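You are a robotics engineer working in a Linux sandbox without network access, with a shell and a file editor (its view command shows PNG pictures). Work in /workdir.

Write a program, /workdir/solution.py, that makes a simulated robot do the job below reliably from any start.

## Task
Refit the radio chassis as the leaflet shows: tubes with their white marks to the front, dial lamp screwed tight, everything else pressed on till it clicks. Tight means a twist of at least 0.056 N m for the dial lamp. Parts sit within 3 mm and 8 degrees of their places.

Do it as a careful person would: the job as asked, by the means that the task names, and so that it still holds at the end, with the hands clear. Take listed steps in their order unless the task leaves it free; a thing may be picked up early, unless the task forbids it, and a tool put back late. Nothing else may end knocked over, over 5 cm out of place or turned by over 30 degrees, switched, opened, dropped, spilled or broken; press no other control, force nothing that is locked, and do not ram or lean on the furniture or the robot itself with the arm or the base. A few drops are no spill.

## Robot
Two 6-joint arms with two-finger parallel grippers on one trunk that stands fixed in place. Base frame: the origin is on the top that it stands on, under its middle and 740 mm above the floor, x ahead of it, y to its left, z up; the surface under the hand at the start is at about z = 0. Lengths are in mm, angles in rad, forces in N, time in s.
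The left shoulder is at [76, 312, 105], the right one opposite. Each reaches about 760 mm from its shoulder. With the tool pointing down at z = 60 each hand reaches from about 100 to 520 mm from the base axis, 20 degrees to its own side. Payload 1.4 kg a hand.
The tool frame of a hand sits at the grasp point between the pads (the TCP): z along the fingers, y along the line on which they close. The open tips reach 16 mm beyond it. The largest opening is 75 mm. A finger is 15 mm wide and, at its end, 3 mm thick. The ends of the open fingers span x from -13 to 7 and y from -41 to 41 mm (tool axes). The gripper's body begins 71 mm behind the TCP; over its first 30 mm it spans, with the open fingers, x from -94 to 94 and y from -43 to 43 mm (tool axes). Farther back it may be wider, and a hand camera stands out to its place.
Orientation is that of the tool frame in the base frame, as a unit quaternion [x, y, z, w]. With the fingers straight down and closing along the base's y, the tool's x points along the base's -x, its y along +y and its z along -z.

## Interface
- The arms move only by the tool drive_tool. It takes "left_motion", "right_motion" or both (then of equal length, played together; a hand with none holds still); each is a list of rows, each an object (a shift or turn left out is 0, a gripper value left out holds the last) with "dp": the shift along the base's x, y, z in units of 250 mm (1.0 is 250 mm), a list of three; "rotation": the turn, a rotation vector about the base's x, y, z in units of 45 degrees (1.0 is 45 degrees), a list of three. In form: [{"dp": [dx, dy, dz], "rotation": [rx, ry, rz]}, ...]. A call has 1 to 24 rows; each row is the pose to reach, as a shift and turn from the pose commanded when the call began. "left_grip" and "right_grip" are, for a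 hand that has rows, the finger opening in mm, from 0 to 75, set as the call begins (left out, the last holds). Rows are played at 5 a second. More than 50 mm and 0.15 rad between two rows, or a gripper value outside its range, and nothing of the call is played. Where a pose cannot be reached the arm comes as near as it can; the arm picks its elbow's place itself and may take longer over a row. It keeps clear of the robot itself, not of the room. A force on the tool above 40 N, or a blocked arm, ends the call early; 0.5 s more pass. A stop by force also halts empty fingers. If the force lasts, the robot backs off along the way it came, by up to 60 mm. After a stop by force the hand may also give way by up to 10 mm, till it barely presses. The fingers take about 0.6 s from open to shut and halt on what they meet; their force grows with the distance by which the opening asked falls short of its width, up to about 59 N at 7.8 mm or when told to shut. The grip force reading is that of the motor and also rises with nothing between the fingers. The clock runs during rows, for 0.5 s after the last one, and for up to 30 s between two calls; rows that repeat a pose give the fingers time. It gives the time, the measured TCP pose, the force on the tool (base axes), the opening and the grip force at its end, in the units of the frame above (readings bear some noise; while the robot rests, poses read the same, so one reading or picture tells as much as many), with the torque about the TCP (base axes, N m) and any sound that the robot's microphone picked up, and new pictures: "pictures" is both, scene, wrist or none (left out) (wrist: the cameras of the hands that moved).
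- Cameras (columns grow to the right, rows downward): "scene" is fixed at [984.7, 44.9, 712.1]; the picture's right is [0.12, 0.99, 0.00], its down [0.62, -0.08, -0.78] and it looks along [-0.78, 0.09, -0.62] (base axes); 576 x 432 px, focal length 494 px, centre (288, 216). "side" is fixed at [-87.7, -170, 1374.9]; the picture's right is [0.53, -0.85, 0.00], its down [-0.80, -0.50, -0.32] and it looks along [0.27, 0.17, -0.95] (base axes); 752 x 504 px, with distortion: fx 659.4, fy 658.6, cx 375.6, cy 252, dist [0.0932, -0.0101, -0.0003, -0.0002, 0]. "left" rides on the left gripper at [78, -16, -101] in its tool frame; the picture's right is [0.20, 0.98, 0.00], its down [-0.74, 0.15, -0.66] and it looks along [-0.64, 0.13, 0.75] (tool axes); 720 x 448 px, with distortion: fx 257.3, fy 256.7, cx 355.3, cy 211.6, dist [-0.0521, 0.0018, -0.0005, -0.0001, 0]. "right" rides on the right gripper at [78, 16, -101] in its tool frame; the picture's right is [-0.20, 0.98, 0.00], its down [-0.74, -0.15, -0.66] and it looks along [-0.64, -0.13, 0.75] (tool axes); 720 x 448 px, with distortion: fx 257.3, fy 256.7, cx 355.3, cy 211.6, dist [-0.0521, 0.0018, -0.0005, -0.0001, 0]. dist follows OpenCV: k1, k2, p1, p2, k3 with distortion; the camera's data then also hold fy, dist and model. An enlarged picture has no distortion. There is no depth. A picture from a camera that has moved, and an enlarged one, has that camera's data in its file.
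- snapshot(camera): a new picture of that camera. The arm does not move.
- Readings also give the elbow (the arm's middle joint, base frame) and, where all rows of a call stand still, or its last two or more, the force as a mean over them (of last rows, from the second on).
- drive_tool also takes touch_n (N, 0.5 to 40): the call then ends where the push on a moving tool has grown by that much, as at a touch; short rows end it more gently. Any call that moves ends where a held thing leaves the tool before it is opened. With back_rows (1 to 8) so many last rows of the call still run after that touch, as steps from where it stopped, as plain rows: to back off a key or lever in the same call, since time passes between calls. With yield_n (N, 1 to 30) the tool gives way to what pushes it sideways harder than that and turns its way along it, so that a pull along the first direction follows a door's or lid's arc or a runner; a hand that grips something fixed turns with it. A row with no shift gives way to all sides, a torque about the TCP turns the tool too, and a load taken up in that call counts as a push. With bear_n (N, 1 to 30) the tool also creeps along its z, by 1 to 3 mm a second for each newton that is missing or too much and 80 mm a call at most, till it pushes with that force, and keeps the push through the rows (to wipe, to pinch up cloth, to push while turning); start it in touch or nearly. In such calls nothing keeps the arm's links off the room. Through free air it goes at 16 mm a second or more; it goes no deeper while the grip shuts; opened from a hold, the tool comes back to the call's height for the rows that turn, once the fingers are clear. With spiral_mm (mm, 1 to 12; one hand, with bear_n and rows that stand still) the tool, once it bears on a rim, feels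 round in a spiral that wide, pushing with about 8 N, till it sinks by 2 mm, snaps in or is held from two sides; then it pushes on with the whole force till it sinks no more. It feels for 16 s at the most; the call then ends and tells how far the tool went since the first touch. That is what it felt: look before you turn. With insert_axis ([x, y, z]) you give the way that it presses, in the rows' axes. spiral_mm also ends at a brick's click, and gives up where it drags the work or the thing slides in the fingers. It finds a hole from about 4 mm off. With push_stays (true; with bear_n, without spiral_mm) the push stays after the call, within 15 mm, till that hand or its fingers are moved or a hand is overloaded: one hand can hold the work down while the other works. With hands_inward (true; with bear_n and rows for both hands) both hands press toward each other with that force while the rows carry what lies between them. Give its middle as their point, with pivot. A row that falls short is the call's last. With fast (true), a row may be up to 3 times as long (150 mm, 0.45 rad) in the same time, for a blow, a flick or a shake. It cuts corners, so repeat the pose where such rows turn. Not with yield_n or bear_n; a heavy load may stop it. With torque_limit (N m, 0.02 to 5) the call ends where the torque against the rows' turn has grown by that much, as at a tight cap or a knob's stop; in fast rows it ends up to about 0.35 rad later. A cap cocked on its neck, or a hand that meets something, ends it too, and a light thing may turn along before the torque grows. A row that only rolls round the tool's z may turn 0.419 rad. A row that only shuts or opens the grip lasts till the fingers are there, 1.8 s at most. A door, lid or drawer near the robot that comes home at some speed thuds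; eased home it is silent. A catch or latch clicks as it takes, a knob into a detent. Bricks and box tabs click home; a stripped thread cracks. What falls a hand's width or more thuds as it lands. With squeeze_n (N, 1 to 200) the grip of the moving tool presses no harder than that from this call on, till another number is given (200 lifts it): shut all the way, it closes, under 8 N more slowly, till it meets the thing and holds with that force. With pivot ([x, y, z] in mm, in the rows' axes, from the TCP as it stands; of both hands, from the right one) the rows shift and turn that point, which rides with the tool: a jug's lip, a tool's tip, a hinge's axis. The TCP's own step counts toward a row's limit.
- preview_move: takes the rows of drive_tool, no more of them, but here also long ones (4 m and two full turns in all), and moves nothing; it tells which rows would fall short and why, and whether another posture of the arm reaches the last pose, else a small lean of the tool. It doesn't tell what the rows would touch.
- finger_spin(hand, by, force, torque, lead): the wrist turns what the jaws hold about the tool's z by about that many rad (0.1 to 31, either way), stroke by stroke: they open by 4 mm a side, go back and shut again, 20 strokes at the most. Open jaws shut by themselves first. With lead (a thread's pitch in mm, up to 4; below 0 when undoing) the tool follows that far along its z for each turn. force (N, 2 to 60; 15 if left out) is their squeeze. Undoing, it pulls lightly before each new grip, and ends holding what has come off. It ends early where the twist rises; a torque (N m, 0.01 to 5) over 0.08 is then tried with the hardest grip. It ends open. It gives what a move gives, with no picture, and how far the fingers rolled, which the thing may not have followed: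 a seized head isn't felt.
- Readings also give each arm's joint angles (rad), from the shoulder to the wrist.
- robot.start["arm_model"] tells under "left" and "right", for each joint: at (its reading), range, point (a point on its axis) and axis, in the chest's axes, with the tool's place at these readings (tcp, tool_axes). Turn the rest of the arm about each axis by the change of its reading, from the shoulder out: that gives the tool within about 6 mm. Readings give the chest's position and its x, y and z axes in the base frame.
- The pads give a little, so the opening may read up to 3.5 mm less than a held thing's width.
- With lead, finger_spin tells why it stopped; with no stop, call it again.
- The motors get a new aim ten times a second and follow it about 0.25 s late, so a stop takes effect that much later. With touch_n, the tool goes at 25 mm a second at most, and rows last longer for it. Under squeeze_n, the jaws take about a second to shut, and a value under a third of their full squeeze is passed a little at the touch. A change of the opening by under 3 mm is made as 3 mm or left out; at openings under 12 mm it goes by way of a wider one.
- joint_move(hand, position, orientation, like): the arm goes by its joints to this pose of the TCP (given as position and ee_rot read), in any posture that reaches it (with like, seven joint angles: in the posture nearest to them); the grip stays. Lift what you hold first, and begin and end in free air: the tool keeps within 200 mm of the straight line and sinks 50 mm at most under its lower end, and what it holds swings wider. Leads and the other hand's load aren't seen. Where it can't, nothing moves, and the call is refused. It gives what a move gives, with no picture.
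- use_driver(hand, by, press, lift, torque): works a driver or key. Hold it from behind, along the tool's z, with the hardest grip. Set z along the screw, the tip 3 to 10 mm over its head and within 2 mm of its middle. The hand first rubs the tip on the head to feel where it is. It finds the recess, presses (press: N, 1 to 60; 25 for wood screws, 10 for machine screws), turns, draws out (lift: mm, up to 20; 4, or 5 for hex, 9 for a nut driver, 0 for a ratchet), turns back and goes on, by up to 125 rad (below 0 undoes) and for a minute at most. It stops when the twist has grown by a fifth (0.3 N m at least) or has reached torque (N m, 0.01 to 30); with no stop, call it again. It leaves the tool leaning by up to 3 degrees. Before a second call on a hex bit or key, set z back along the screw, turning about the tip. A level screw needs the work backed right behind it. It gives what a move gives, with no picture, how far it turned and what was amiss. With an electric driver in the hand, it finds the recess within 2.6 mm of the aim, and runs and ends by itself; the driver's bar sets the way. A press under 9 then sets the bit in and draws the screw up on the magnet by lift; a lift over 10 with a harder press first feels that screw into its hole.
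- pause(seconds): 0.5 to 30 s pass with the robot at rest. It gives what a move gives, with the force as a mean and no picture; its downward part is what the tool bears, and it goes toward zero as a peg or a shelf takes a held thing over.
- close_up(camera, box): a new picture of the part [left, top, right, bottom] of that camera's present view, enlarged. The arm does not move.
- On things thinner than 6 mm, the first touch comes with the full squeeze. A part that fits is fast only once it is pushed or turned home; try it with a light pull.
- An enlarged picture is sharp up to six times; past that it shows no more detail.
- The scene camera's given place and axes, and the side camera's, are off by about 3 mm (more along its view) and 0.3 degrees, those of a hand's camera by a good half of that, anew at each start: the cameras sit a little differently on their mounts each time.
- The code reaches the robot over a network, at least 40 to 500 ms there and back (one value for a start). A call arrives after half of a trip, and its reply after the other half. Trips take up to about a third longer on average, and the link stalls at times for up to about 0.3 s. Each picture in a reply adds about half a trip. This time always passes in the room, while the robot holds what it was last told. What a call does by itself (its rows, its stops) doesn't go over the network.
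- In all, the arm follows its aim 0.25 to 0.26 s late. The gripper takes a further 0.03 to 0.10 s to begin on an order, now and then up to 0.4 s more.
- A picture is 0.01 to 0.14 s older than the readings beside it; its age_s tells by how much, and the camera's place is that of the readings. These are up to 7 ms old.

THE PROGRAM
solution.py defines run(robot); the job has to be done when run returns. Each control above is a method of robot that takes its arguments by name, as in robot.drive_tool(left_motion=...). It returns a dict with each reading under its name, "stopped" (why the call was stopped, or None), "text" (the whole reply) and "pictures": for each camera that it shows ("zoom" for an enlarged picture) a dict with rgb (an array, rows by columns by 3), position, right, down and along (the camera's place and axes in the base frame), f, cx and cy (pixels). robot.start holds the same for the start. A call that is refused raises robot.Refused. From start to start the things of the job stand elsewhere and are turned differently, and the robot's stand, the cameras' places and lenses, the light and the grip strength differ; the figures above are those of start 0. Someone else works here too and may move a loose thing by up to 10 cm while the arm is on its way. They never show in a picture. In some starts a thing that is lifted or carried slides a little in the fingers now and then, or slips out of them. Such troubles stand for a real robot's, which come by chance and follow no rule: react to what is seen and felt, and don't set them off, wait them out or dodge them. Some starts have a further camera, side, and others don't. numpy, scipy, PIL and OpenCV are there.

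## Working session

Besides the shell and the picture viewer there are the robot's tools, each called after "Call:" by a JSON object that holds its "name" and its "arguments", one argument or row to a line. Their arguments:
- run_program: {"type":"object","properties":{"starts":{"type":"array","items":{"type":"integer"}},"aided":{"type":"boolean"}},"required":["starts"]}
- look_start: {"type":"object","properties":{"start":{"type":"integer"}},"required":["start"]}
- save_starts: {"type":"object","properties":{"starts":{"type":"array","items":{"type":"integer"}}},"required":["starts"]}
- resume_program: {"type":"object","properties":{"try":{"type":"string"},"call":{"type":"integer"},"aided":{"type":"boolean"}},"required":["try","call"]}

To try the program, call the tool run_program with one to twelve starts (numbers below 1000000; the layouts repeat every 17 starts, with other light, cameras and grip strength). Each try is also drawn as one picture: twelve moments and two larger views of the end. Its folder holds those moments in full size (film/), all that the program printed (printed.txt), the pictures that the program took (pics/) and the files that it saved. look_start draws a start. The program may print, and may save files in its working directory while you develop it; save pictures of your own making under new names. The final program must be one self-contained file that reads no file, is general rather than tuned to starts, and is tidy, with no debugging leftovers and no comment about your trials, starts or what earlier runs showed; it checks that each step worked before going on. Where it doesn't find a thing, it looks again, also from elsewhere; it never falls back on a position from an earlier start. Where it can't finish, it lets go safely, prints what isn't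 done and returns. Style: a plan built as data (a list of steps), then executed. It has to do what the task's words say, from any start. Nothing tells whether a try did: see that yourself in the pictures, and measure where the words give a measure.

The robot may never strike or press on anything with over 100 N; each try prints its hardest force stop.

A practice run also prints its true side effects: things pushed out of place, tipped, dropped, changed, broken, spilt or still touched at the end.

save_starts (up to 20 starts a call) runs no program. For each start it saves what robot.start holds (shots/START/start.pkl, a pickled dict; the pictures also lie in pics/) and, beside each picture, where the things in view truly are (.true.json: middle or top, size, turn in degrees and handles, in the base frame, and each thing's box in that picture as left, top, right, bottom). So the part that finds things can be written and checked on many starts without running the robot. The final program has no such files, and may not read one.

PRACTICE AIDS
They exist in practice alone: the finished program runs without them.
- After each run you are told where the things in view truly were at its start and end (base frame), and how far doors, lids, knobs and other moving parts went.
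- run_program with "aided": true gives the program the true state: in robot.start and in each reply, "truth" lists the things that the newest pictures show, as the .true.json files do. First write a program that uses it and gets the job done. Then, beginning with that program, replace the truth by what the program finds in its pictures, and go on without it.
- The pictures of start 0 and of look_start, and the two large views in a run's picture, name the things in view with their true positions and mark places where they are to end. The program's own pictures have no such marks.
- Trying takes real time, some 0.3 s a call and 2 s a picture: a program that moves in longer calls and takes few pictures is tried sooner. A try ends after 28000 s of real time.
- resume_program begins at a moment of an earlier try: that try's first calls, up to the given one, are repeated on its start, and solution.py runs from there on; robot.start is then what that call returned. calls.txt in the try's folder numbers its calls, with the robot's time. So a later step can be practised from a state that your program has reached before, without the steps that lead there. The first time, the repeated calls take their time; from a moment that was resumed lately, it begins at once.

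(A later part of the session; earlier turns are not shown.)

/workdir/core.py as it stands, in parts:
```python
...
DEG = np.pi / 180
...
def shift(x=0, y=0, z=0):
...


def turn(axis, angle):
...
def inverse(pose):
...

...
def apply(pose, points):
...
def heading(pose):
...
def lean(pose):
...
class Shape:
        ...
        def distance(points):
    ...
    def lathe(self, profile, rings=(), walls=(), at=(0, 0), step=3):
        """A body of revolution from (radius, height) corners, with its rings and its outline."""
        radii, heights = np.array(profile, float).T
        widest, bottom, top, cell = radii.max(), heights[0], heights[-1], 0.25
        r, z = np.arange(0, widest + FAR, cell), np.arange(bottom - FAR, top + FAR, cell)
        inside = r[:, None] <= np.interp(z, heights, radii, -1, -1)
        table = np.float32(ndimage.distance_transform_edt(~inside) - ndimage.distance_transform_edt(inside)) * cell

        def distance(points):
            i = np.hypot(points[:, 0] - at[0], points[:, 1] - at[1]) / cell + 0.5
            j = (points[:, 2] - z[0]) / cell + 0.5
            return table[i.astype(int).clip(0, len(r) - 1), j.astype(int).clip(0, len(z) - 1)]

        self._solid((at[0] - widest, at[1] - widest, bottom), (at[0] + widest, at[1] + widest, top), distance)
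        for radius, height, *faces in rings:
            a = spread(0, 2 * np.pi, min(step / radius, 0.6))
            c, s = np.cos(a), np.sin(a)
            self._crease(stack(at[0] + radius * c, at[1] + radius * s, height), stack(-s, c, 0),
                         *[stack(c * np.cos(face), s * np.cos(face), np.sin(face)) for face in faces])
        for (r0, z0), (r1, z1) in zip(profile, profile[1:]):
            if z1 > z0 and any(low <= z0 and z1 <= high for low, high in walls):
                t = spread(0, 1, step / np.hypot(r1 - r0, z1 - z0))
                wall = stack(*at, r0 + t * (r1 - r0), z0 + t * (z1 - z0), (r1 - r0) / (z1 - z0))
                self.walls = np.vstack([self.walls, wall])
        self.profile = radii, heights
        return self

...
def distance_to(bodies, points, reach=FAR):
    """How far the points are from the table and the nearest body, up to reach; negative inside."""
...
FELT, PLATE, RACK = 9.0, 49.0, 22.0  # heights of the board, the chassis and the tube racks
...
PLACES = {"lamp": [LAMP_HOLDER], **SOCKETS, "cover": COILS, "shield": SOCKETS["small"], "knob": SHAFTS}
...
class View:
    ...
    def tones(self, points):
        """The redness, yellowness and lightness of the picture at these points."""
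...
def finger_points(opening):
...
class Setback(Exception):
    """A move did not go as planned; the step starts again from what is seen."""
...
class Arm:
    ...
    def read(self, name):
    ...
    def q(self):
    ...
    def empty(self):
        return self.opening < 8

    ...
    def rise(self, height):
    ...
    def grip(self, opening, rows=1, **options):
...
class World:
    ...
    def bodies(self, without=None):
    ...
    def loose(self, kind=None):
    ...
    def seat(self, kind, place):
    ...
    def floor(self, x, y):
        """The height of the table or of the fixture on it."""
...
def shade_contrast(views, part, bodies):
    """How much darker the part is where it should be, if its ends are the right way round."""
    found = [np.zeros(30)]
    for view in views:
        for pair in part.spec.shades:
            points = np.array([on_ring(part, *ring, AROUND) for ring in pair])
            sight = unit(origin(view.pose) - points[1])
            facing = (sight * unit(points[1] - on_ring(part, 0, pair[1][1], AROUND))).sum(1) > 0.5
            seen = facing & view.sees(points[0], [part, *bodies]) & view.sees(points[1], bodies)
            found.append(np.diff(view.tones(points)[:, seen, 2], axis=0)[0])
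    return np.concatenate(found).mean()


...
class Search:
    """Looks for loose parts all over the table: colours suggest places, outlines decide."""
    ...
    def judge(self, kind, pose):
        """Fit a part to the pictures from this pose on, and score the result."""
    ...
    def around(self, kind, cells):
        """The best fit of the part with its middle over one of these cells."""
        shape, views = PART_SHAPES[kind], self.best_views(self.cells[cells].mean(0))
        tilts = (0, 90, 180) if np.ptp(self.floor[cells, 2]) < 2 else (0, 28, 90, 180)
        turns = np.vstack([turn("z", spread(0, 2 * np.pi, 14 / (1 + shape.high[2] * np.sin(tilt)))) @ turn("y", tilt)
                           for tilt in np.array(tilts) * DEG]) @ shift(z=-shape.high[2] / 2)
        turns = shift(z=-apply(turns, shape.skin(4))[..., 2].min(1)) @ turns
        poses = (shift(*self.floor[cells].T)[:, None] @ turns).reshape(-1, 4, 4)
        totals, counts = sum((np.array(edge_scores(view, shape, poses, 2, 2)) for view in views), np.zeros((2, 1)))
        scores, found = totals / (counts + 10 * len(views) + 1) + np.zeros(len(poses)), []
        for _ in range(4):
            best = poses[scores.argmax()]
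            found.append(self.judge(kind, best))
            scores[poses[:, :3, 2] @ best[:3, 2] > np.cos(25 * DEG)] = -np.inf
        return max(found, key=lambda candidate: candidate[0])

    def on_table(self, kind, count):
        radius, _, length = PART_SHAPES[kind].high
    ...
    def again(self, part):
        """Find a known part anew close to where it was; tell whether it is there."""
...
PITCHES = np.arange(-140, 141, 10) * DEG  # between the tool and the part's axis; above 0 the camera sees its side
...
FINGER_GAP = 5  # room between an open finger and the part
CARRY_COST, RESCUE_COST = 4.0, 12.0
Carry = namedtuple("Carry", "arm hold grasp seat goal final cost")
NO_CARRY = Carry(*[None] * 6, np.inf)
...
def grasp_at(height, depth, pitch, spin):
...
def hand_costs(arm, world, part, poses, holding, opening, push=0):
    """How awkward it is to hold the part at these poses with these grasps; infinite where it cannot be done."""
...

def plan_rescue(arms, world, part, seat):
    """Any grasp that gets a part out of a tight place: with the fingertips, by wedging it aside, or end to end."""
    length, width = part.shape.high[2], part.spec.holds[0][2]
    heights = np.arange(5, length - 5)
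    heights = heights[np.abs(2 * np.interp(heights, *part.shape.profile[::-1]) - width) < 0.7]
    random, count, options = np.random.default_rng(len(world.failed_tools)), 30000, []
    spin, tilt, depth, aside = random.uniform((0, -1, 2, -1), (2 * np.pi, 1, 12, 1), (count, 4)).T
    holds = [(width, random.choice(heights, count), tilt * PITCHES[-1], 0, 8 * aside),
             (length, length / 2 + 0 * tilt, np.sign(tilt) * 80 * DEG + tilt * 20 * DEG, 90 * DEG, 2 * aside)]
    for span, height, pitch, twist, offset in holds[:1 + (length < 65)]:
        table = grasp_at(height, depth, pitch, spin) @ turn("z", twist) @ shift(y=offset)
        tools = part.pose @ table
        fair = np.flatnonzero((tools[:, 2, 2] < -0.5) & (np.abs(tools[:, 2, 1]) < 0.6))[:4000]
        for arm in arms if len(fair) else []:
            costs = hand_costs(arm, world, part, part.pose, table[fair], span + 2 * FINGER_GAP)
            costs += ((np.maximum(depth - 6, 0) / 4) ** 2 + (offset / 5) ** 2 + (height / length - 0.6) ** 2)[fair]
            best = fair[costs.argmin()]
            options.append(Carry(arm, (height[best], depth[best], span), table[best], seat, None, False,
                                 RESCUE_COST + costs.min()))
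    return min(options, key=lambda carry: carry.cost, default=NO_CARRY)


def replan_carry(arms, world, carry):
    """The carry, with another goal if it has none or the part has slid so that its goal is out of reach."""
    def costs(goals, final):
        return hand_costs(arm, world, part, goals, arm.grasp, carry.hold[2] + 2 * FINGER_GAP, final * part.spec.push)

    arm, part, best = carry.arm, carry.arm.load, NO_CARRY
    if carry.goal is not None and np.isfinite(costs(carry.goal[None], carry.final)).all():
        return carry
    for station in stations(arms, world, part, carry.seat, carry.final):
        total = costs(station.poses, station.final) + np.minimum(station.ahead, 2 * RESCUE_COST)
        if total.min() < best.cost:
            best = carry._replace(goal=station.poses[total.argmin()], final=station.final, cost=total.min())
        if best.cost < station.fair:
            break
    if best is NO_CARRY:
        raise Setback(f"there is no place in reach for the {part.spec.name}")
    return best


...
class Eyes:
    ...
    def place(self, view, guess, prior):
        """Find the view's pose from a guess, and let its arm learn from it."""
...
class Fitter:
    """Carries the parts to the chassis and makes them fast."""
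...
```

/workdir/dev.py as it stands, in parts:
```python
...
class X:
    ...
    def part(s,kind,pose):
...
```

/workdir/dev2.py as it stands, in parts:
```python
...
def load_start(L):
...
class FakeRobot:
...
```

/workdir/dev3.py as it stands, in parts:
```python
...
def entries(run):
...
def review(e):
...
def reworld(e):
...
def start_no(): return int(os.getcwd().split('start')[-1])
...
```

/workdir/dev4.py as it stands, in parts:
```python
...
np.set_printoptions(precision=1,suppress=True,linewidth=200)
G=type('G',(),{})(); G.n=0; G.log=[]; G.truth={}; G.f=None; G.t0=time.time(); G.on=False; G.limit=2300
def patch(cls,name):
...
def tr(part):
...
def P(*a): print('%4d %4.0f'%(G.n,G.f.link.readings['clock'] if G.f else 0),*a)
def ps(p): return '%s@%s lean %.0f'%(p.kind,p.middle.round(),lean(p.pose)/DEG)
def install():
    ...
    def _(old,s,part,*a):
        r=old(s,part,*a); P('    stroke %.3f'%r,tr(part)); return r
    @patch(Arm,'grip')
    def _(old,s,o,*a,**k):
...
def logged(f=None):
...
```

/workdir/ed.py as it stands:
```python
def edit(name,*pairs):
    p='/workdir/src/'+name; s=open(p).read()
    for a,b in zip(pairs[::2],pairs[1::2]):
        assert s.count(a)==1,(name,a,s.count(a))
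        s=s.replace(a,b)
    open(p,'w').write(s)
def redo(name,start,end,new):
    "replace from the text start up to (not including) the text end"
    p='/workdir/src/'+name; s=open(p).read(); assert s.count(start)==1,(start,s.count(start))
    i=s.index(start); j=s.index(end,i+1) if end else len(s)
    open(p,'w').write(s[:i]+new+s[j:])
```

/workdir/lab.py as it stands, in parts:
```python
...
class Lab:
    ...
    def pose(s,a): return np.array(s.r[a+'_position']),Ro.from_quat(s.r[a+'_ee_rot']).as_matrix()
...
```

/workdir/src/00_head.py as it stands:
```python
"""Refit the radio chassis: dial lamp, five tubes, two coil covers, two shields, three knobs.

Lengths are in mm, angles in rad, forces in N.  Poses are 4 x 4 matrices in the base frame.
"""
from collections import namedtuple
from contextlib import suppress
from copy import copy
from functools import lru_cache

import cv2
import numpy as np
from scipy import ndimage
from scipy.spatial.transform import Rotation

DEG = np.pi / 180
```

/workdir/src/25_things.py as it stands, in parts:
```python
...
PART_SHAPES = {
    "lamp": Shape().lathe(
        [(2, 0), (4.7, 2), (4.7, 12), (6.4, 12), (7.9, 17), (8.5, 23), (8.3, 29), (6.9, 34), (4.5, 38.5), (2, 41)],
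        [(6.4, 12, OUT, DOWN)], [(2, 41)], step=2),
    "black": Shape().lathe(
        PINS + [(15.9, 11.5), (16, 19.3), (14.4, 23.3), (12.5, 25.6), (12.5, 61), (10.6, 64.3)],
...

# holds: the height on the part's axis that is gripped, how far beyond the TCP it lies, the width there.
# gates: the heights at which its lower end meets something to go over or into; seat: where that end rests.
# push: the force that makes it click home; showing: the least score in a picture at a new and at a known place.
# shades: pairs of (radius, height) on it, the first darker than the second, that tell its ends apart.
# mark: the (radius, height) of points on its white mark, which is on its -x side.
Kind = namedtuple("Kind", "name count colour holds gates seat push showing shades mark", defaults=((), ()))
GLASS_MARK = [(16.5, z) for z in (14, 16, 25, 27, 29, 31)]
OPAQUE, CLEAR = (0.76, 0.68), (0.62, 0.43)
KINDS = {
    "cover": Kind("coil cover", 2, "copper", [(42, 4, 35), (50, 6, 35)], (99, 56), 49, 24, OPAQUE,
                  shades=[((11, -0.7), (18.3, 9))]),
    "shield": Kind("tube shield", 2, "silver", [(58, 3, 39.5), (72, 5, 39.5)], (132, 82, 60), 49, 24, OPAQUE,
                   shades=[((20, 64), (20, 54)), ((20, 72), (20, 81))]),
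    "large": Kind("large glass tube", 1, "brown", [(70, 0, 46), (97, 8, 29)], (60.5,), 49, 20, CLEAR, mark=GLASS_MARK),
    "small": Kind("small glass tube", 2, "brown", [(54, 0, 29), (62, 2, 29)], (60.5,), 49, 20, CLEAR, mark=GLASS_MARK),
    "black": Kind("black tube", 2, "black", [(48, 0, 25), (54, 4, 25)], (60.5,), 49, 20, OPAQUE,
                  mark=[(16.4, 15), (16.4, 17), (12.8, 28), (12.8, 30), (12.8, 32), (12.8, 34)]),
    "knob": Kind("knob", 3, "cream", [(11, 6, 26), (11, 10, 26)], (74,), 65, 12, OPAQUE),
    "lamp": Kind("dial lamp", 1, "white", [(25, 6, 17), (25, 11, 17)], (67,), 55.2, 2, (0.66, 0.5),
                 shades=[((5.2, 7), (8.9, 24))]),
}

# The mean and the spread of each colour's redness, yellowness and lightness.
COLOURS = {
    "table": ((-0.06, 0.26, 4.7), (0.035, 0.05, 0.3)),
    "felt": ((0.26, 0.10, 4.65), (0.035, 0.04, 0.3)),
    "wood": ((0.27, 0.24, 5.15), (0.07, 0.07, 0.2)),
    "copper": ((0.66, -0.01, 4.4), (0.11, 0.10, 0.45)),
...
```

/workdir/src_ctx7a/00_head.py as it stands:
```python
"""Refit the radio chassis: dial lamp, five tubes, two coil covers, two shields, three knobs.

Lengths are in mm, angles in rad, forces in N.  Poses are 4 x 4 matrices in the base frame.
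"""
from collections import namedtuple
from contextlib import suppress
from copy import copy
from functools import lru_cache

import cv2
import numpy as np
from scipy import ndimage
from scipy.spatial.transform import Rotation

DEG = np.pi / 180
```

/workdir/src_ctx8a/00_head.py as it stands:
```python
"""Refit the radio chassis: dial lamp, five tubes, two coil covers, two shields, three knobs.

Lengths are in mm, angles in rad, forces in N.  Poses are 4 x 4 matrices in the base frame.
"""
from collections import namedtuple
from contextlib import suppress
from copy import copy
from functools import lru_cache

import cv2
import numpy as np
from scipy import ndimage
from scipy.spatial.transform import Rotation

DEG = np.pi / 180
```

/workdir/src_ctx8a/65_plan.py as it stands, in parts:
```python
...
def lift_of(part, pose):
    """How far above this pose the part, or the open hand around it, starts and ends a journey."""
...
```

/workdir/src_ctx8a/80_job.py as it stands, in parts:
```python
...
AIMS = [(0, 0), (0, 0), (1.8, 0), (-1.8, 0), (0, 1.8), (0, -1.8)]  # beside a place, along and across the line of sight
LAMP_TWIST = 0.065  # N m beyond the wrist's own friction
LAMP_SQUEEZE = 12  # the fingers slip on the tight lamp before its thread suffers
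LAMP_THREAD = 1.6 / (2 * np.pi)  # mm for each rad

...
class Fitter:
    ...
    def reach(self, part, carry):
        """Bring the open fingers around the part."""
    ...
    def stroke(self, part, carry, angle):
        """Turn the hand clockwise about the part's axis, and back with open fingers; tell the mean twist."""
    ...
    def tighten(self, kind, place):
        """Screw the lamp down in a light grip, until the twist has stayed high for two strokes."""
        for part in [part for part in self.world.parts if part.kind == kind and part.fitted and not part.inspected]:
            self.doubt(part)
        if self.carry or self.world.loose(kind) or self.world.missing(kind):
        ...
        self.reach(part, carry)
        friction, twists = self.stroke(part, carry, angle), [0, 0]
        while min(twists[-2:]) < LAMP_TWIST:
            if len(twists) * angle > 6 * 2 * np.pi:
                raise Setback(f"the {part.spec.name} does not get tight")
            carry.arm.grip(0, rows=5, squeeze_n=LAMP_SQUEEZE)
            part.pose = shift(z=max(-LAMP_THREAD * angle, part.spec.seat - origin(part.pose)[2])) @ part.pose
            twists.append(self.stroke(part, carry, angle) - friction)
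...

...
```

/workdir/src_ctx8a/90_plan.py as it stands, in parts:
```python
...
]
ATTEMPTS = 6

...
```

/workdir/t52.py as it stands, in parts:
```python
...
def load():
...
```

```bash
cd /workdir && python3 - <<'EOF'
from ed import *
redo('25_things.py','# holds: the height','# The mean and the spread','''# holds: the height on the part's axis that is gripped, how far beyond the TCP it lies, the width there.
# barrels: the width and the range of heights of each straight piece by which it can be lifted at all.
# gates: the heights at which its lower end meets something to go over or into; seat: where that end rests.
# push: the force that makes it click home; showing: the least score in a picture at a new and at a known place.
# shades: two rings (radius, height) and how the second one's tone differs from the first's; they tell its ends apart.
# mark: the (radius, height) of points on its white mark, which is on its -x side.
Kind = namedtuple("Kind", "name count colour holds barrels gates seat push showing shades mark", defaults=((), ()))
GLASS_MARK = [(16.5, z) for z in (14, 16, 25, 27, 29, 31)]
OPAQUE, CLEAR = (0.76, 0.68), (0.62, 0.43)
LIGHTER, LESS_YELLOW = (0, 0, 1), (0, -0.5, 0)
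KINDS = {
    "cover": Kind("coil cover", 2, "copper", [(42, 4, 35), (50, 6, 35)], [(35, 6, 56)], (99, 56), 49, 24, OPAQUE,
                  shades=[((11, -0.7), (18.3, 9), LIGHTER)]),
    "shield": Kind("tube shield", 2, "silver", [(58, 3, 39.5), (72, 5, 39.5)], [(39.5, 5, 81)], (132, 82, 60), 49, 24,
                   OPAQUE, shades=[((20, 64), (20, 54), LIGHTER), ((20, 72), (20, 81), LIGHTER)]),
    "large": Kind("large glass tube", 1, "brown", [(70, 0, 46), (97, 8, 29)], [(46, 66, 74), (32, 15, 28)], (60.5,),
                  49, 20, CLEAR, mark=GLASS_MARK),
    "small": Kind("small glass tube", 2, "brown", [(54, 0, 29), (62, 2, 29)], [(29, 38, 70), (32, 15, 32)], (60.5,),
                  49, 20, CLEAR, mark=GLASS_MARK),
    "black": Kind("black tube", 2, "black", [(48, 0, 25), (54, 4, 25)], [(25, 28, 59)], (60.5,), 49, 20, OPAQUE,
                  mark=[(16.4, 15), (16.4, 17), (12.8, 28), (12.8, 30), (12.8, 32), (12.8, 34)]),
    "knob": Kind("knob", 3, "cream", [(11, 6, 26), (11, 10, 26)], [(26.5, 8, 15)], (74,), 65, 12, OPAQUE),
    "lamp": Kind("dial lamp", 1, "white", [(25, 6, 17), (25, 11, 17)], [(17, 21, 29), (9.5, 3, 8)], (67,), 55.2, 2,
                 (0.66, 0.5), shades=[((5.2, 7), (8.9, 24), LESS_YELLOW), ((5.2, 7), (5.2, 46), LESS_YELLOW)]),
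}

''')
edit('62_search.py','''    """How much darker the part is where it should be, if its ends are the right way round."""''',
'''    """How well the part's tones bear out that its ends are the right way round."""''',
'''        for pair in part.spec.shades:
''','''        for *pair, change in part.spec.shades:
''','''found.append(np.diff(view.tones(points)[:, seen, 2], axis=0)[0])''','''found.append(np.diff(view.tones(points)[:, seen] @ change, axis=0)[0])''',
'''        return max(found, key=lambda candidate: candidate[0])

    def on_table''','''        _, part = max(found, key=lambda candidate: candidate[0])
        if lean(part.pose) > 45 * DEG:
            found.append(self.judge(kind, part.pose @ shift(z=2 * shape.belly) @ turn("x", np.pi)))
        return max(found, key=lambda candidate: candidate[0])

    def on_table''')
edit('20_shapes.py','''        self.profile = radii, heights
''','''        self.profile, self.belly = (radii, heights), np.average(z, weights=inside.sum(0) ** 3.0)
''')
redo('65_plan.py','def plan_rescue','def replan_carry','''def plan_rescue(arms, world, part, seat):
    """Any grasp that gets a part out of a tight place: with the fingertips, by wedging it aside, or end to end."""
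    length, random, options = part.shape.high[2], np.random.default_rng(len(world.failed_tools)), []
    spin, tilt, depth, aside, along = random.uniform((0, -1, 2, -1, 0), (2 * np.pi, 1, 13, 1, 1), (30000, 5)).T
    holds = [(width, low + along * (high - low), tilt * PITCHES[-1], 0, 8 * aside)
             for width, low, high in part.spec.barrels]
    if length < 65:
        holds.append((length, length / 2 + 0 * tilt, np.sign(tilt) * 80 * DEG + tilt * 20 * DEG, 90 * DEG, 2 * aside))
    for span, height, pitch, twist, offset in holds:
        centred = grasp_at(height, depth, pitch, spin) @ turn("z", twist)
        tools, table = part.pose @ centred, centred @ shift(y=offset)
        fair = np.flatnonzero((tools[:, 2, 2] < -0.5) & (np.abs(tools[:, 2, 1]) < 0.6))[:4000]
        if len(fair):
            fingers = apply(centred[fair], finger_points(span))
            fair = fair[part.shape.distance(fingers.reshape(-1, 3), 1).reshape(len(fair), -1).min(1) > -0.8]
        for arm in arms if len(fair) else []:
            costs = hand_costs(arm, world, part, part.pose, table[fair], span + 2 * FINGER_GAP)
            costs += ((np.maximum(depth - 6, 0) / 4) ** 2 + (offset / 5) ** 2 + (height / length - 0.6) ** 2)[fair]
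            best = fair[costs.argmin()]
            options.append(Carry(arm, (height[best], depth[best], span), table[best], seat, None, False,
                                 RESCUE_COST + costs.min()))
    return min(options, key=lambda carry: carry.cost, default=NO_CARRY)


''')
edit('50_motion.py','return self.opening < 8','return self.opening < 3.5')
EOF
python3 build.py; python3 -c "
from core import *
print({k:round(s.belly,1) for k,s in PART_SHAPES.items()})"; cat t49.py; cat > t79.py <<'EOF'
"replay inspections: again() on pairs of views"
from dev4 import *
run,kind=sys.argv[1:3]; E={e['n']:e for e in entries(run)}
ns=list(map(int,sys.argv[3:]))
for a,b in zip(ns[::2],ns[1::2]):
    w=reworld(E[b]); p=next(p for p in w.parts if p.kind==kind); s=Search(w,[review(E[a]),review(E[b])])
    sc=[]; old=s.judge
    def j(*x): r=old(*x); sc.append((round(float(r[0]),2),round(heading(r[1].pose@turn('y',-90*DEG))/DEG))); return r
    s.judge=j; r=s.again(p); t=[t for t in E[b]['truth'] if kind in t['name']]
    print(r,sc,ps(p),t[0]['centre'])
e=E[b]; e['parts']=[(q.kind,q.pose) for q in w.parts]
if os.environ.get('SAVE'): pickle.dump(e,open('worlds/%s.pkl'%os.environ['SAVE'],'wb'))
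EOF
SAVE=11 python3 t79.py runs/021_start45 lamp 87 89 94 96 101 103; V=-v python3 t20.py 11 | head -5 | cut -c1-250
```

```text
{'lamp': np.float64(22.9), 'black': np.float64(32.1), 'small': np.float64(41.5), 'large': np.float64(60.3), 'cover': np.float64(30.0), 'shield': np.float64(43.5), 'knob': np.float64(8.6)}
"worlds as surveyed -> worlds/L.pkl"
from t47 import *
from dev2 import truth_pose
os.makedirs('worlds',exist_ok=True)
for run in sys.argv[1:]:
    V,w=data(run); L=int(run.split('start')[1])%17; s=Search(w,V)
    miss={k:s.find(k,KINDS[k].count) for k in KINDS}
    for t in layout_truth(L):
        k=kind_of(t)
        if k and miss[k] and min([norm(p.middle-t['centre']) for p in w.parts if p.kind==k]+[99])>20: w.parts.append(Part(k,truth_pose(t))); print('added',k,t['centre'],t['tilt'])
    pickle.dump(dict(board=w.board.pose,chassis=w.chassis.pose,leaflet=w.leaflet.pose,parts=[(p.kind,p.pose) for p in w.parts]),open('worlds/%d.pkl'%L,'wb'))
    print(L,[ps(p) for p in w.parts if w.may_roll_off(p)],[ps(p) for p in w.parts if p.kind=='knob' and lean(p.pose)>.7],flush=True)
True [(0.86, -69), (1.01, 108), (0.84, -69), (0.48, -174), (0.65, -111), (0.81, -70)] lamp@[300. 365.  16.] lean 85 [302.0, 360.0, 17.0]
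True [(0.98, -65), (1.15, 107), (0.85, -78), (0.73, -45), (1.0, -59), (0.95, -66)] lamp@[300. 365.  17.] lean 87 [302.0, 360.0, 17.0]
True [(1.15, 108), (1.15, 108), (0.83, -79), (1.02, -60), (0.74, -48), (0.95, -66)] lamp@[300. 365.  17.] lean 85 [302.0, 360.0, 17.0]
   L11 rescue lamp@[300. 365.  17.] lean 85 left hold [ 4.1 11.2  9.5] aside 1.1 tool z [-0.  -0.1 -1. ] y [ 0.9  0.3 -0. ] gap 0.5 cost 18.1
lamp   left  h4 pitch  -80 -> rest [289. 432.  18.] lean 90 cost 10.4  q [  6.   2.  34. -35.   6.  78.] | [ 30.   3.  32. -40.  10.  52.]
lamp   left  h25 pitch   50 -> SEAT [345. 190.  55.] lean 0 cost 4.8  q [ 71.   1.  54. -53.  40. -86.] | [-32. -24.  53. -75. -24. -22.]
black  left  h48 pitch   10 -> SEAT [333. 245.  49.] lean 0 cost 0.1  q [ 18.   8.  19. -30.  10.  78.] | [-13.   2.  18. -27.   7.  46.]
black  left  h48 pitch   20 -> SEAT [416.   8.  49.] lean 0 cost 0.3  q [ 34.  11.  16. -37.  18.  62.] | [-40.  34. -24. -30.  -3.  -9.]
```

```bash
cd /workdir && cat > t80.py <<'EOF'
from dev4 import *
L=int(sys.argv[1]); kind=sys.argv[2]
f=Fitter(FakeRobot(load_start(L))); w=f.world=reworld(pickle.load(open('worlds/%d.pkl'%L,'rb'))); arms=f.arms
p=w.loose(kind)[int(sys.argv[3]) if len(sys.argv)>3 else 0]
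for seed in range(4):
    w.failed_tools=[(None,None)]*seed
    t=time.time(); c=plan_rescue(arms,w,p,w.seat(kind,PLACES[kind][0]))
    if c.arm is None: print('none'); continue
    T=p.pose@c.grasp; op=c.hold[2]+10
    print('%.1fs'%(time.time()-t),np.round(c.hold,1),'cost %.1f'%c.cost,'z',T[:3,2],'x',T[:3,0],'aside %.1f'%apply(inverse(c.grasp),np.array([0,0,c.hold[0]]))[1])
    for nm,pts in(('fingers',finger_points(op)),('palm',c.arm.palm)):
        P_=apply(T,pts); ds=[(round(float(distance_to([b],P_+(0,0,0)).min()),1),getattr(b,'kind','fix'),pts[distance_to([b],P_).argmin()].round().tolist()) for b in w.bodies(p)]
        print('   ',nm,sorted(ds)[:2])
EOF
python3 t80.py 11 lamp
```

```text
1.1s [ 4.1 11.2  9.5] cost 18.1 z [-0.  -0.1 -1. ] x [-0.3  0.9 -0.1] aside 1.1
    fingers [(0.5, 'fix', [7.0, 13.0, 16.0]), (9.5, 'black', [7.0, 13.0, 16.0])]
    palm [(10.6, 'fix', [-97.0, 43.0, -64.0]), (26.4, 'black', [5.0, 43.0, -64.0])]
1.0s [ 3.5 11.9  9.5] cost 16.6 z [ 0.1 -0.  -1. ] x [-0.3  1.  -0. ] aside -2.3
    fingers [(1.6, 'fix', [7.0, -13.0, 16.0]), (10.6, 'black', [7.0, -13.0, 16.0])]
    palm [(13.7, 'fix', [-97.0, 43.0, -64.0]), (36.5, 'black', [5.0, 43.0, -64.0])]
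1.1s [ 5.6 12.1  9.5] cost 16.3 z [-0.1  0.  -1. ] x [-0.3  1.   0.1] aside 3.4
    fingers [(2.0, 'fix', [-5.0, 13.0, 16.0]), (11.0, 'black', [-5.0, 13.0, 16.0])]
    palm [(7.6, 'fix', [-97.0, 43.0, -76.0]), (36.0, 'black', [5.0, 43.0, -64.0])]
1.0s [ 4.7 13.   9.5] cost 16.5 z [ 0.  -0.2 -1. ] x [-0.3  0.9 -0.2] aside 1.7
    fingers [(2.0, 'fix', [7.0, 13.0, 16.0]), (11.0, 'black', [7.0, 13.0, 16.0])]
    palm [(20.4, 'fix', [-97.0, 43.0, -64.0]), (22.4, 'black', [5.0, 43.0, -64.0])]
```

```bash
cd /workdir && python3 - <<'EOF'
from ed import *
edit('65_plan.py','(2 * np.pi, 1, 13, 1, 1)','(2 * np.pi, 1, 12, 1, 1)')
EOF
python3 build.py; (timeout 570 python3 t20.py 0 1 2 3 4 5 6 7 8 > v/o1.txt 2>&1 & timeout 570 python3 t20.py 9 10 11 12 13 14 15 16 > v/o2.txt 2>&1; wait); cat v/o1.txt v/o2.txt | cut -c1-260
```

```text
   L0 rescue lamp@[267. 407.  17.] lean 81 left hold [20.5 10.3 41. ] aside -1.5 tool z [ 0.  0. -1.] y [-0.2  1.   0. ] gap 2.3 cost 14.3
   L0 rescue cover@[507.  65.  15.] lean 89 left hold [45.  9. 35.] aside 5.0 tool z [ 0.2 -0.3 -1. ] y [1.  0.1 0.1] gap 2.7 cost 14.5
L0  (sh 5.5r) la 14.3*Ll tw 2.1l180 bl 0.1l bl 0.1l sm 0.1l sm 0.1l la 0.1l co 10.8Rrl co 14.5*Llr sh 0.7l sh 5.8rl kn 1.8r kn 1.2r kn 8.0Rr t28
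L1  la 0.6l tw 2.1l180 bl 0.1l bl 0.1l sm 0.1l sm 0.2l la 0.1l co 9.7Rrl co 10.8Llr sh 6.6rl sh 10.7Rrl kn 1.8l kn 1.6r kn 1.0r t19
L2  (co 4.7l) la 0.6l tw 2.1l180 bl 0.1l bl 0.1l sm 0.1l sm 0.2l la 0.1l co 0.1l co 10.2Rr sh 8.6Rr sh 10.4Rrl kn 1.3l kn 1.4r kn 1.2r t17
L3  la 0.6l tw 2.1l180 bl 0.1l bl 0.1l sm 0.1l sm 0.2l la 0.1l co 5.5rl co 5.1r sh 4.5r sh 10.6rl kn 0.6l kn 1.3r kn 0.8r t10
L4  (co 7.0r) (sh 9.7R) la 0.6l tw 2.1l180 bl 0.1l bl 0.1l sm 0.1l sm 0.1l la 0.1l co 2.0l co 10.0Rlr sh 4.7r sh 5.4rl kn 1.0l kn 1.3r kn 1.3r t13
L5  la 0.6l tw 2.2l180 bl 0.1l bl 2.0l sm 1.1l sm 0.1l la 0.1l co 6.1rr co 3.3r sh 5.5rr sh 7.6rl kn 0.6r kn 0.9r kn 0.9r t5
L6  (co 11.3R) la 0.6l tw 2.1l180 bl 0.1l bl 0.8l sm 0.5l sm 0.1l la 0.1l co 6.0rl co 5.3lr sh 5.3r sh 9.7rl kn 1.2r kn 1.1r kn 0.9r t10
L7  (co 6.4r) la 0.6l tw 2.2l180 bl 0.1l bl 2.3l sm 1.4l sm 0.1l la 0.1l co 1.4r co 5.5rr sh 5.0rr sh 12.0Rrl kn 1.2r kn 1.0r kn 1.1r t10
   L8 rescue shield@[ 605. -403.   20.] lean 90 right hold [56.4  4.7 39.5] aside -0.1 tool z [ 0.3 -0.6 -0.8] y [0.9 0.4 0.1] gap 5.0 cost 13.1
L8  la 0.6l tw 3.0l180 bl 0.1l bl 6.8lr sm 7.7lr sm 3.1l la 0.9l co 8.9Rr co 10.6Rr sh 6.1r sh 13.1*Rrr kn 0.5r kn 1.0r kn 1.1r t17
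L9  (sh 10.1L) la 0.6l tw 2.1l180 bl 0.1l bl 0.2l sm 0.1l sm 0.1l la 0.1l co 5.3rl co 8.6Rr sh 4.0r sh 6.1ll kn 1.4l kn 1.0r kn 0.9r t12
   L10 rescue lamp@[301. 446.  18.] lean 76 left hold [20.5 11.7 41. ] aside -1.7 tool z [ 0.1 -0.1 -1. ] y [-0.   1.  -0.1] gap 1.3 cost 16.5
L10 (co 10.3R) (sh 6.0r) la 16.5*Ll tw 2.1l180 bl 0.1l bl 0.1l sm 0.1l sm 0.3l la 0.1l co 5.9rl co 7.1rr sh 1.0l sh 5.5rl kn 0.5l kn 1.8r kn 2.0r t12
   L11 rescue lamp@[300. 365.  17.] lean 85 left hold [ 3.5 10.9  9.5] aside -4.3 tool z [-0.   0.2 -1. ] y [1.  0.3 0. ] gap 0.2 cost 19.0
L11 la 19.0*Ll tw 2.1l180 bl 0.1l bl 0.3l sm 0.1l sm 0.1l la 0.1l co 5.4ll co 5.9rr sh 3.2r sh 10.7Rrl kn 1.7l kn 1.3r kn 1.9r t13
L12 (co 6.3l) la 0.6l tw 2.1l180 bl 0.1l bl 0.1l sm 0.1l sm 0.1l la 0.1l co 0.1l co 9.5Rrl sh 6.2ll sh 9.7Rrl kn 0.9l kn 1.8l kn 1.3r t15
L13 (co 10.3R) (sh 6.0r) (sh 5.4r) la 0.6l tw 2.2l180 bl 0.1l bl 2.4l sm 1.5l sm 0.1l la 0.1l co 5.4r co 8.0Rr sh 0.2r sh 5.8l kn 1.4r kn 1.5r kn 1.4r t11
L14 (sh 8.6r) la 0.6l tw 2.1l180 bl 0.1l bl 0.1l sm 0.1l sm 0.2l la 0.1l co 9.9Rrl co 10.2Rr sh 0.4l sh 6.0ll kn 0.7l kn 0.9l kn 1.3r t15
L15 (sh 10.1R) la 0.6l tw 2.1l180 bl 0.1l bl 0.1l sm 0.1l sm 0.2l la 0.5l co 5.5rl co 9.9Rrl sh 5.1rl sh 10.3Rrl kn 1.0l kn 1.2l kn 1.3l t16
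L16 la 0.6l tw 2.3l180 bl 0.1l bl 2.8l sm 1.6l sm 0.3l la 0.1l co 7.9rr co 8.9Rr sh 6.2rr sh 11.1rl kn 1.3r kn 1.0r kn 6.4r t17
```

```bash
cd /workdir && python3 - <<'EOF'
from ed import *
redo('65_plan.py','def plan_rescue','def replan_carry','''def rescue_costs(arm, world, part, span, twist, samples):
    """The grasps for rows of height, depth, pitch, spin and offset between the fingers, and what each costs."""
    height, depth, pitch, spin, offset = samples.T
    centred = grasp_at(height, depth, pitch, spin) @ turn("z", twist)
    tools, table, costs = part.pose @ centred, centred @ shift(y=offset), np.full(len(samples), np.inf)
    fair = np.flatnonzero((tools[:, 2, 2] < -0.5) & (np.abs(tools[:, 2, 1]) < 0.6))[:4000]
    if len(fair):
        fingers = apply(centred[fair], finger_points(span)).reshape(-1, 3)
        closing = part.shape.distance(fingers, 1).reshape(len(fair), -1).min(1) > -0.8
        costs[fair] = np.where(closing, hand_costs(arm, world, part, part.pose, table[fair], span + 2 * FINGER_GAP), np.inf)
    return table, costs + (np.maximum(depth - 6, 0) / 4) ** 2 + (offset / 5) ** 2 + (height / part.shape.high[2] - 0.6) ** 2


def plan_rescue(arms, world, part, seat):
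    """Any grasp that gets a part out of a tight place: with the fingertips, by wedging it aside, or end to end."""
    length, random, best = part.shape.high[2], np.random.default_rng(len(world.failed_tools)), NO_CARRY
    ways = [(width, 0, (low, 2, PITCHES[0], -4, -8), (high, 12, PITCHES[-1], 4, 8))
            for width, low, high in part.spec.barrels]
    ways += [(length, twist * DEG, (length / 2, 2, 60 * DEG, -4, -2), (length / 2, 12, 100 * DEG, 4, 2))
             for twist in (90, -90) if length < 65]
    for arm, (span, twist, low, high) in product(arms, ways):
        samples = random.uniform(low, high, (30000, 5))
        for scatter in np.outer((0.08, 0.03, 0), np.subtract(high, low)):
            table, costs = rescue_costs(arm, world, part, span, twist, samples)
            i = costs.argmin()
            if RESCUE_COST + costs[i] < best.cost:
                best = Carry(arm, (*samples[i, :2], span), table[i], seat, None, False, RESCUE_COST + costs[i])
            samples = random.normal(samples[i], scatter * (1, 2, 0.5, 0.5, 2), (800, 5)).clip(low, high)
    return best


''')
edit('00_head.py','from functools import lru_cache\n','from functools import lru_cache\nfrom itertools import product\n')
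EOF
python3 build.py; for L in 11 0 10; do python3 t80.py $L lamp | grep -v "^   "; done; python3 t80.py 0 cover 1| grep -v "^   ";python3 t80.py 0 cover 0| grep -v "^   "
```

```text
2.2s [ 5.4 11.6  9.5] cost 15.4 z [-0.  0. -1.] x [-0.3  1.   0. ] aside 1.3
2.2s [ 5.1 12.   9.5] cost 15.5 z [ 0. -0. -1.] x [-0.3  1.  -0. ] aside -0.5
2.0s [ 3.  12.   9.5] cost 15.5 z [ 0.  0. -1.] x [-0.3  1.   0. ] aside -0.2
2.2s [ 3.5 11.5  9.5] cost 15.5 z [-0.  0. -1.] x [-0.3  1.   0. ] aside -0.8
2.4s [20.5  9.7 41. ] cost 14.0 z [-0. -0. -1.] x [-1.  -0.2  0. ] aside -0.8
2.2s [20.5  9.7 41. ] cost 14.0 z [ 0.  0. -1.] x [-1.  -0.2 -0. ] aside 0.3
1.9s [20.5  9.7 41. ] cost 13.9 z [ 0. -0. -1.] x [-1.  -0.2 -0. ] aside -0.1
2.3s [20.5  9.7 41. ] cost 14.0 z [-0. -0. -1.] x [-1.  -0.2  0. ] aside -1.3
2.0s [20.5  9.6 41. ] cost 13.9 z [-0.  0. -1.] x [-1. -0.  0.] aside 0.2
2.0s [20.5  9.6 41. ] cost 13.9 z [ 0.  0. -1.] x [-1. -0. -0.] aside -0.6
1.9s [20.5  9.5 41. ] cost 13.9 z [-0.  0. -1.] x [-1. -0.  0.] aside 0.1
2.0s [20.5  9.8 41. ] cost 13.9 z [-0. -0. -1.] x [-1. -0.  0.] aside -0.5
1.5s [56.   7.1 35. ] cost 13.9 z [ 0.1 -0.4 -0.9] x [-0.1  0.9 -0.4] aside 4.6
1.5s [56.   7.7 35. ] cost 14.2 z [ 0.2 -0.5 -0.9] x [ 0.  -0.9  0.5] aside -3.2
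1.4s [56.   8.4 35. ] cost 13.7 z [ 0.1 -0.2 -1. ] x [-0.1  1.  -0.2] aside 3.3
1.4s [55.6  7.6 35. ] cost 13.8 z [ 0.1 -0.3 -1. ] x [-0.1  1.  -0.3] aside 4.0
1.7s [31.   5.7 62. ] cost 12.0 z [ 0.1 -0.1 -1. ] x [-0.9  0.4 -0.1] aside -0.0
1.6s [34.9  5.9 35. ] cost 12.0 z [-0. -0. -1.] x [-0.4 -0.9  0. ] aside -0.1
1.7s [41.8  4.9 35. ] cost 12.0 z [ 0.  0. -1.] x [-0.4 -0.9 -0. ] aside -0.0
1.7s [32.8  4.7 35. ] cost 12.0 z [-0. -0. -1.] x [-0.4 -0.9  0. ] aside 0.2
```

```bash
cd /workdir && python3 - <<'EOF'
from ed import *
edit('65_plan.py','if length < 65]','if length < 45]')
edit('25_things.py','[(35, 6, 56)]','[(35, 9, 53)]','[(39.5, 5, 81)]','[(39.5, 8, 78)]')
edit('80_job.py','''LAMP_TWIST = 0.065  # N m beyond the wrist's own friction
LAMP_SQUEEZE = 12  # the fingers slip on the tight lamp before its thread suffers
''','''LAMP_TWIST = 0.085  # N m beyond the wrist's own friction
LAMP_SQUEEZES = (12, 21)  # the fingers slip on the tight lamp before its thread suffers
''','''        friction, twists = self.stroke(part, carry, angle), [0, 0]
        while min(twists[-2:]) < LAMP_TWIST:
            if len(twists) * angle > 6 * 2 * np.pi:
                raise Setback(f"the {part.spec.name} does not get tight")
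            carry.arm.grip(0, rows=5, squeeze_n=LAMP_SQUEEZE)
''','''        friction, twists, (squeeze, hardest) = self.stroke(part, carry, angle), [0, 0], LAMP_SQUEEZES
        while min(twists[-2:]) < LAMP_TWIST:
            if len(twists) * angle > 8 * 2 * np.pi:
                raise Setback(f"the {part.spec.name} does not get tight")
            if min(twists[-2:]) > LAMP_TWIST / 3 and twists[-1] < LAMP_TWIST:
                squeeze = min(squeeze + 3, hardest)
            carry.arm.grip(0, rows=5, squeeze_n=squeeze)
''')
edit('90_plan.py','ATTEMPTS = 6','ATTEMPTS = 10')
s=open('dev4.py').read()
s=s.replace('''        r=old(s,part,*a); P('    stroke %.3f'%r,tr(part)); return r
''','''        G.stroke=(part,*a); r=old(s,part,*a); P('    stroke %.3f'%r,tr(part)); return r
    @patch(Fitter,'tighten')
    def _(old,s,*a):
        old(s,*a)
        if start_no() in G.crack:
            part,carry,angle=G.stroke; s.reach(part,carry)
            for sq in(16,21,27,35,45,200):
                carry.arm.grip(0,rows=5,squeeze_n=sq); P('CRACK TEST',sq,carry.arm.read('gripper_force')); s.stroke(part,carry,angle)
            carry.arm.rise(lift_of(part,part.pose))
''').replace('G.limit=2300','G.limit=2300; G.crack=()')
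open('dev4.py','w').write(s)
EOF
python3 build.py; cat > solution.py <<'EOF'
import sys,os; os.environ['OMP_NUM_THREADS']=os.environ['OPENBLAS_NUM_THREADS']='1'; sys.path.insert(0,'/workdir')
from dev4 import *
G.crack=(54,55)
run=logged()
EOF
python3 -c "
for s in (51,54,55,58,62,63,79,67,65,59,61,134): print(s,s%17,end=' | ')"
```

```text
51 0 | 54 3 | 55 4 | 58 7 | 62 11 | 63 12 | 79 11 | 67 16 | 65 14 | 59 8 | 61 10 | 134 15 | 
```

```bash
cd /workdir && cat > t81.py <<'EOF'
from dev4 import *
import glob
np.set_printoptions(precision=3)
A=[]
for run in sorted(glob.glob('runs/021_*')):
    E=entries(run)[:13]; w=reworld(entries(run)[14]); s=Search(w,[review(e) for e in E])
    on=(np.abs(s.floor[:,2]-PLATE)<1)&(distance_to(w.bodies(),s.cells,12)>10)
    T=np.vstack([t[on&(wt>0.3)] for t,wt in zip(s.tones,s.weights)]); A.append(T)
    print(run[-3:],len(T),np.median(T,0),T.std(0))
A=np.vstack(A); print(np.median(A,0),A.std(0),np.percentile(A,[5,95],axis=0))
EOF
python3 t81.py; cat t47.py | cut -c1-200
```

```text
117 7622 [0.069 0.059 5.091] [0.074 0.061 0.37 ]
t35 7118 [0.065 0.042 5.199] [0.078 0.052 0.385]
t36 7207 [0.066 0.054 5.103] [0.082 0.057 0.356]
t39 7208 [0.069 0.056 5.113] [0.06  0.053 0.339]
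t40 7879 [0.073 0.054 5.047] [0.063 0.059 0.352]
t42 8623 [0.069 0.049 5.225] [0.059 0.055 0.338]
t43 8211 [0.065 0.054 5.039] [0.079 0.073 0.435]
t44 7498 [0.077 0.046 5.102] [0.063 0.057 0.324]
t45 7427 [0.032 0.052 5.071] [0.076 0.064 0.406]
t47 7333 [0.067 0.05  5.192] [0.069 0.057 0.361]
t48 7273 [0.078 0.056 5.079] [0.075 0.06  0.363]
t50 7499 [0.067 0.054 5.128] [0.061 0.058 0.381]
[0.067 0.052 5.115] [0.071 0.059 0.371] [[-0.005 -0.016  4.389]
 [ 0.212  0.16   5.547]]
"scores of all candidates, true or false"
from dev4 import *
from dev3 import survey_world
import sys
def data(run):
    if run.startswith('012'): V,w=survey_world(int(run.split('start')[1]))
    else:
        E=entries('runs/'+run); n=next(i for i,e in enumerate(E) if e['parts']); w=reworld(E[n]); w.parts=[]; V=[review(e) for e in E[:n]]
    return V,w
if __name__=='__main__':
  for run in sys.argv[1:]:
    V,w=data(run); T=layout_truth(int(run.split('start')[1])%17); ch=next(t for t in T if 'chassis' in t['name'])
    off=np.r_[np.array(ch['centre'][:2])-origin(w.chassis.pose)[:2],0]; s=Search(w,V); out=[]
    old=Search.around
    def around(self,kind,cells):
        sc,p=old(self,kind,cells); rec(sc,p,'t'); return sc,p
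    def rec(sc,p,tag):
        if not sc: return
        t=min((t for t in T if p.kind in t['name']),key=lambda t:norm(np.array(t['centre'])-off-p.middle)); d=norm(np.array(t['centre'])-off-p.middle)
        l=lean(p.pose)/DEG; bad=d>7 or min(abs(l-t['tilt']),abs(180-l-t['tilt']) if t['tilt']>45 else 999)>20
        out.append('%s%s %.2f%s'%(p.kind[:3],'R'*(tag=='r'),sc,'!(d%.0f l%.0f/%d)'%(d,l,t['tilt']) if bad else ''))
    Search.around=around; oldr=Search.in_racks
    def racks(self,k,c):
        r=oldr(self,k,c); [rec(*x,'r') for x in r]; return r
    Search.in_racks=racks
    miss={k:s.find(k,KINDS[k].count) for k in KINDS}
    Search.around=old; Search.in_racks=oldr
    print(run[-7:],' '.join(out),'MISS',{k:v for k,v in miss.items() if v},flush=True)
```

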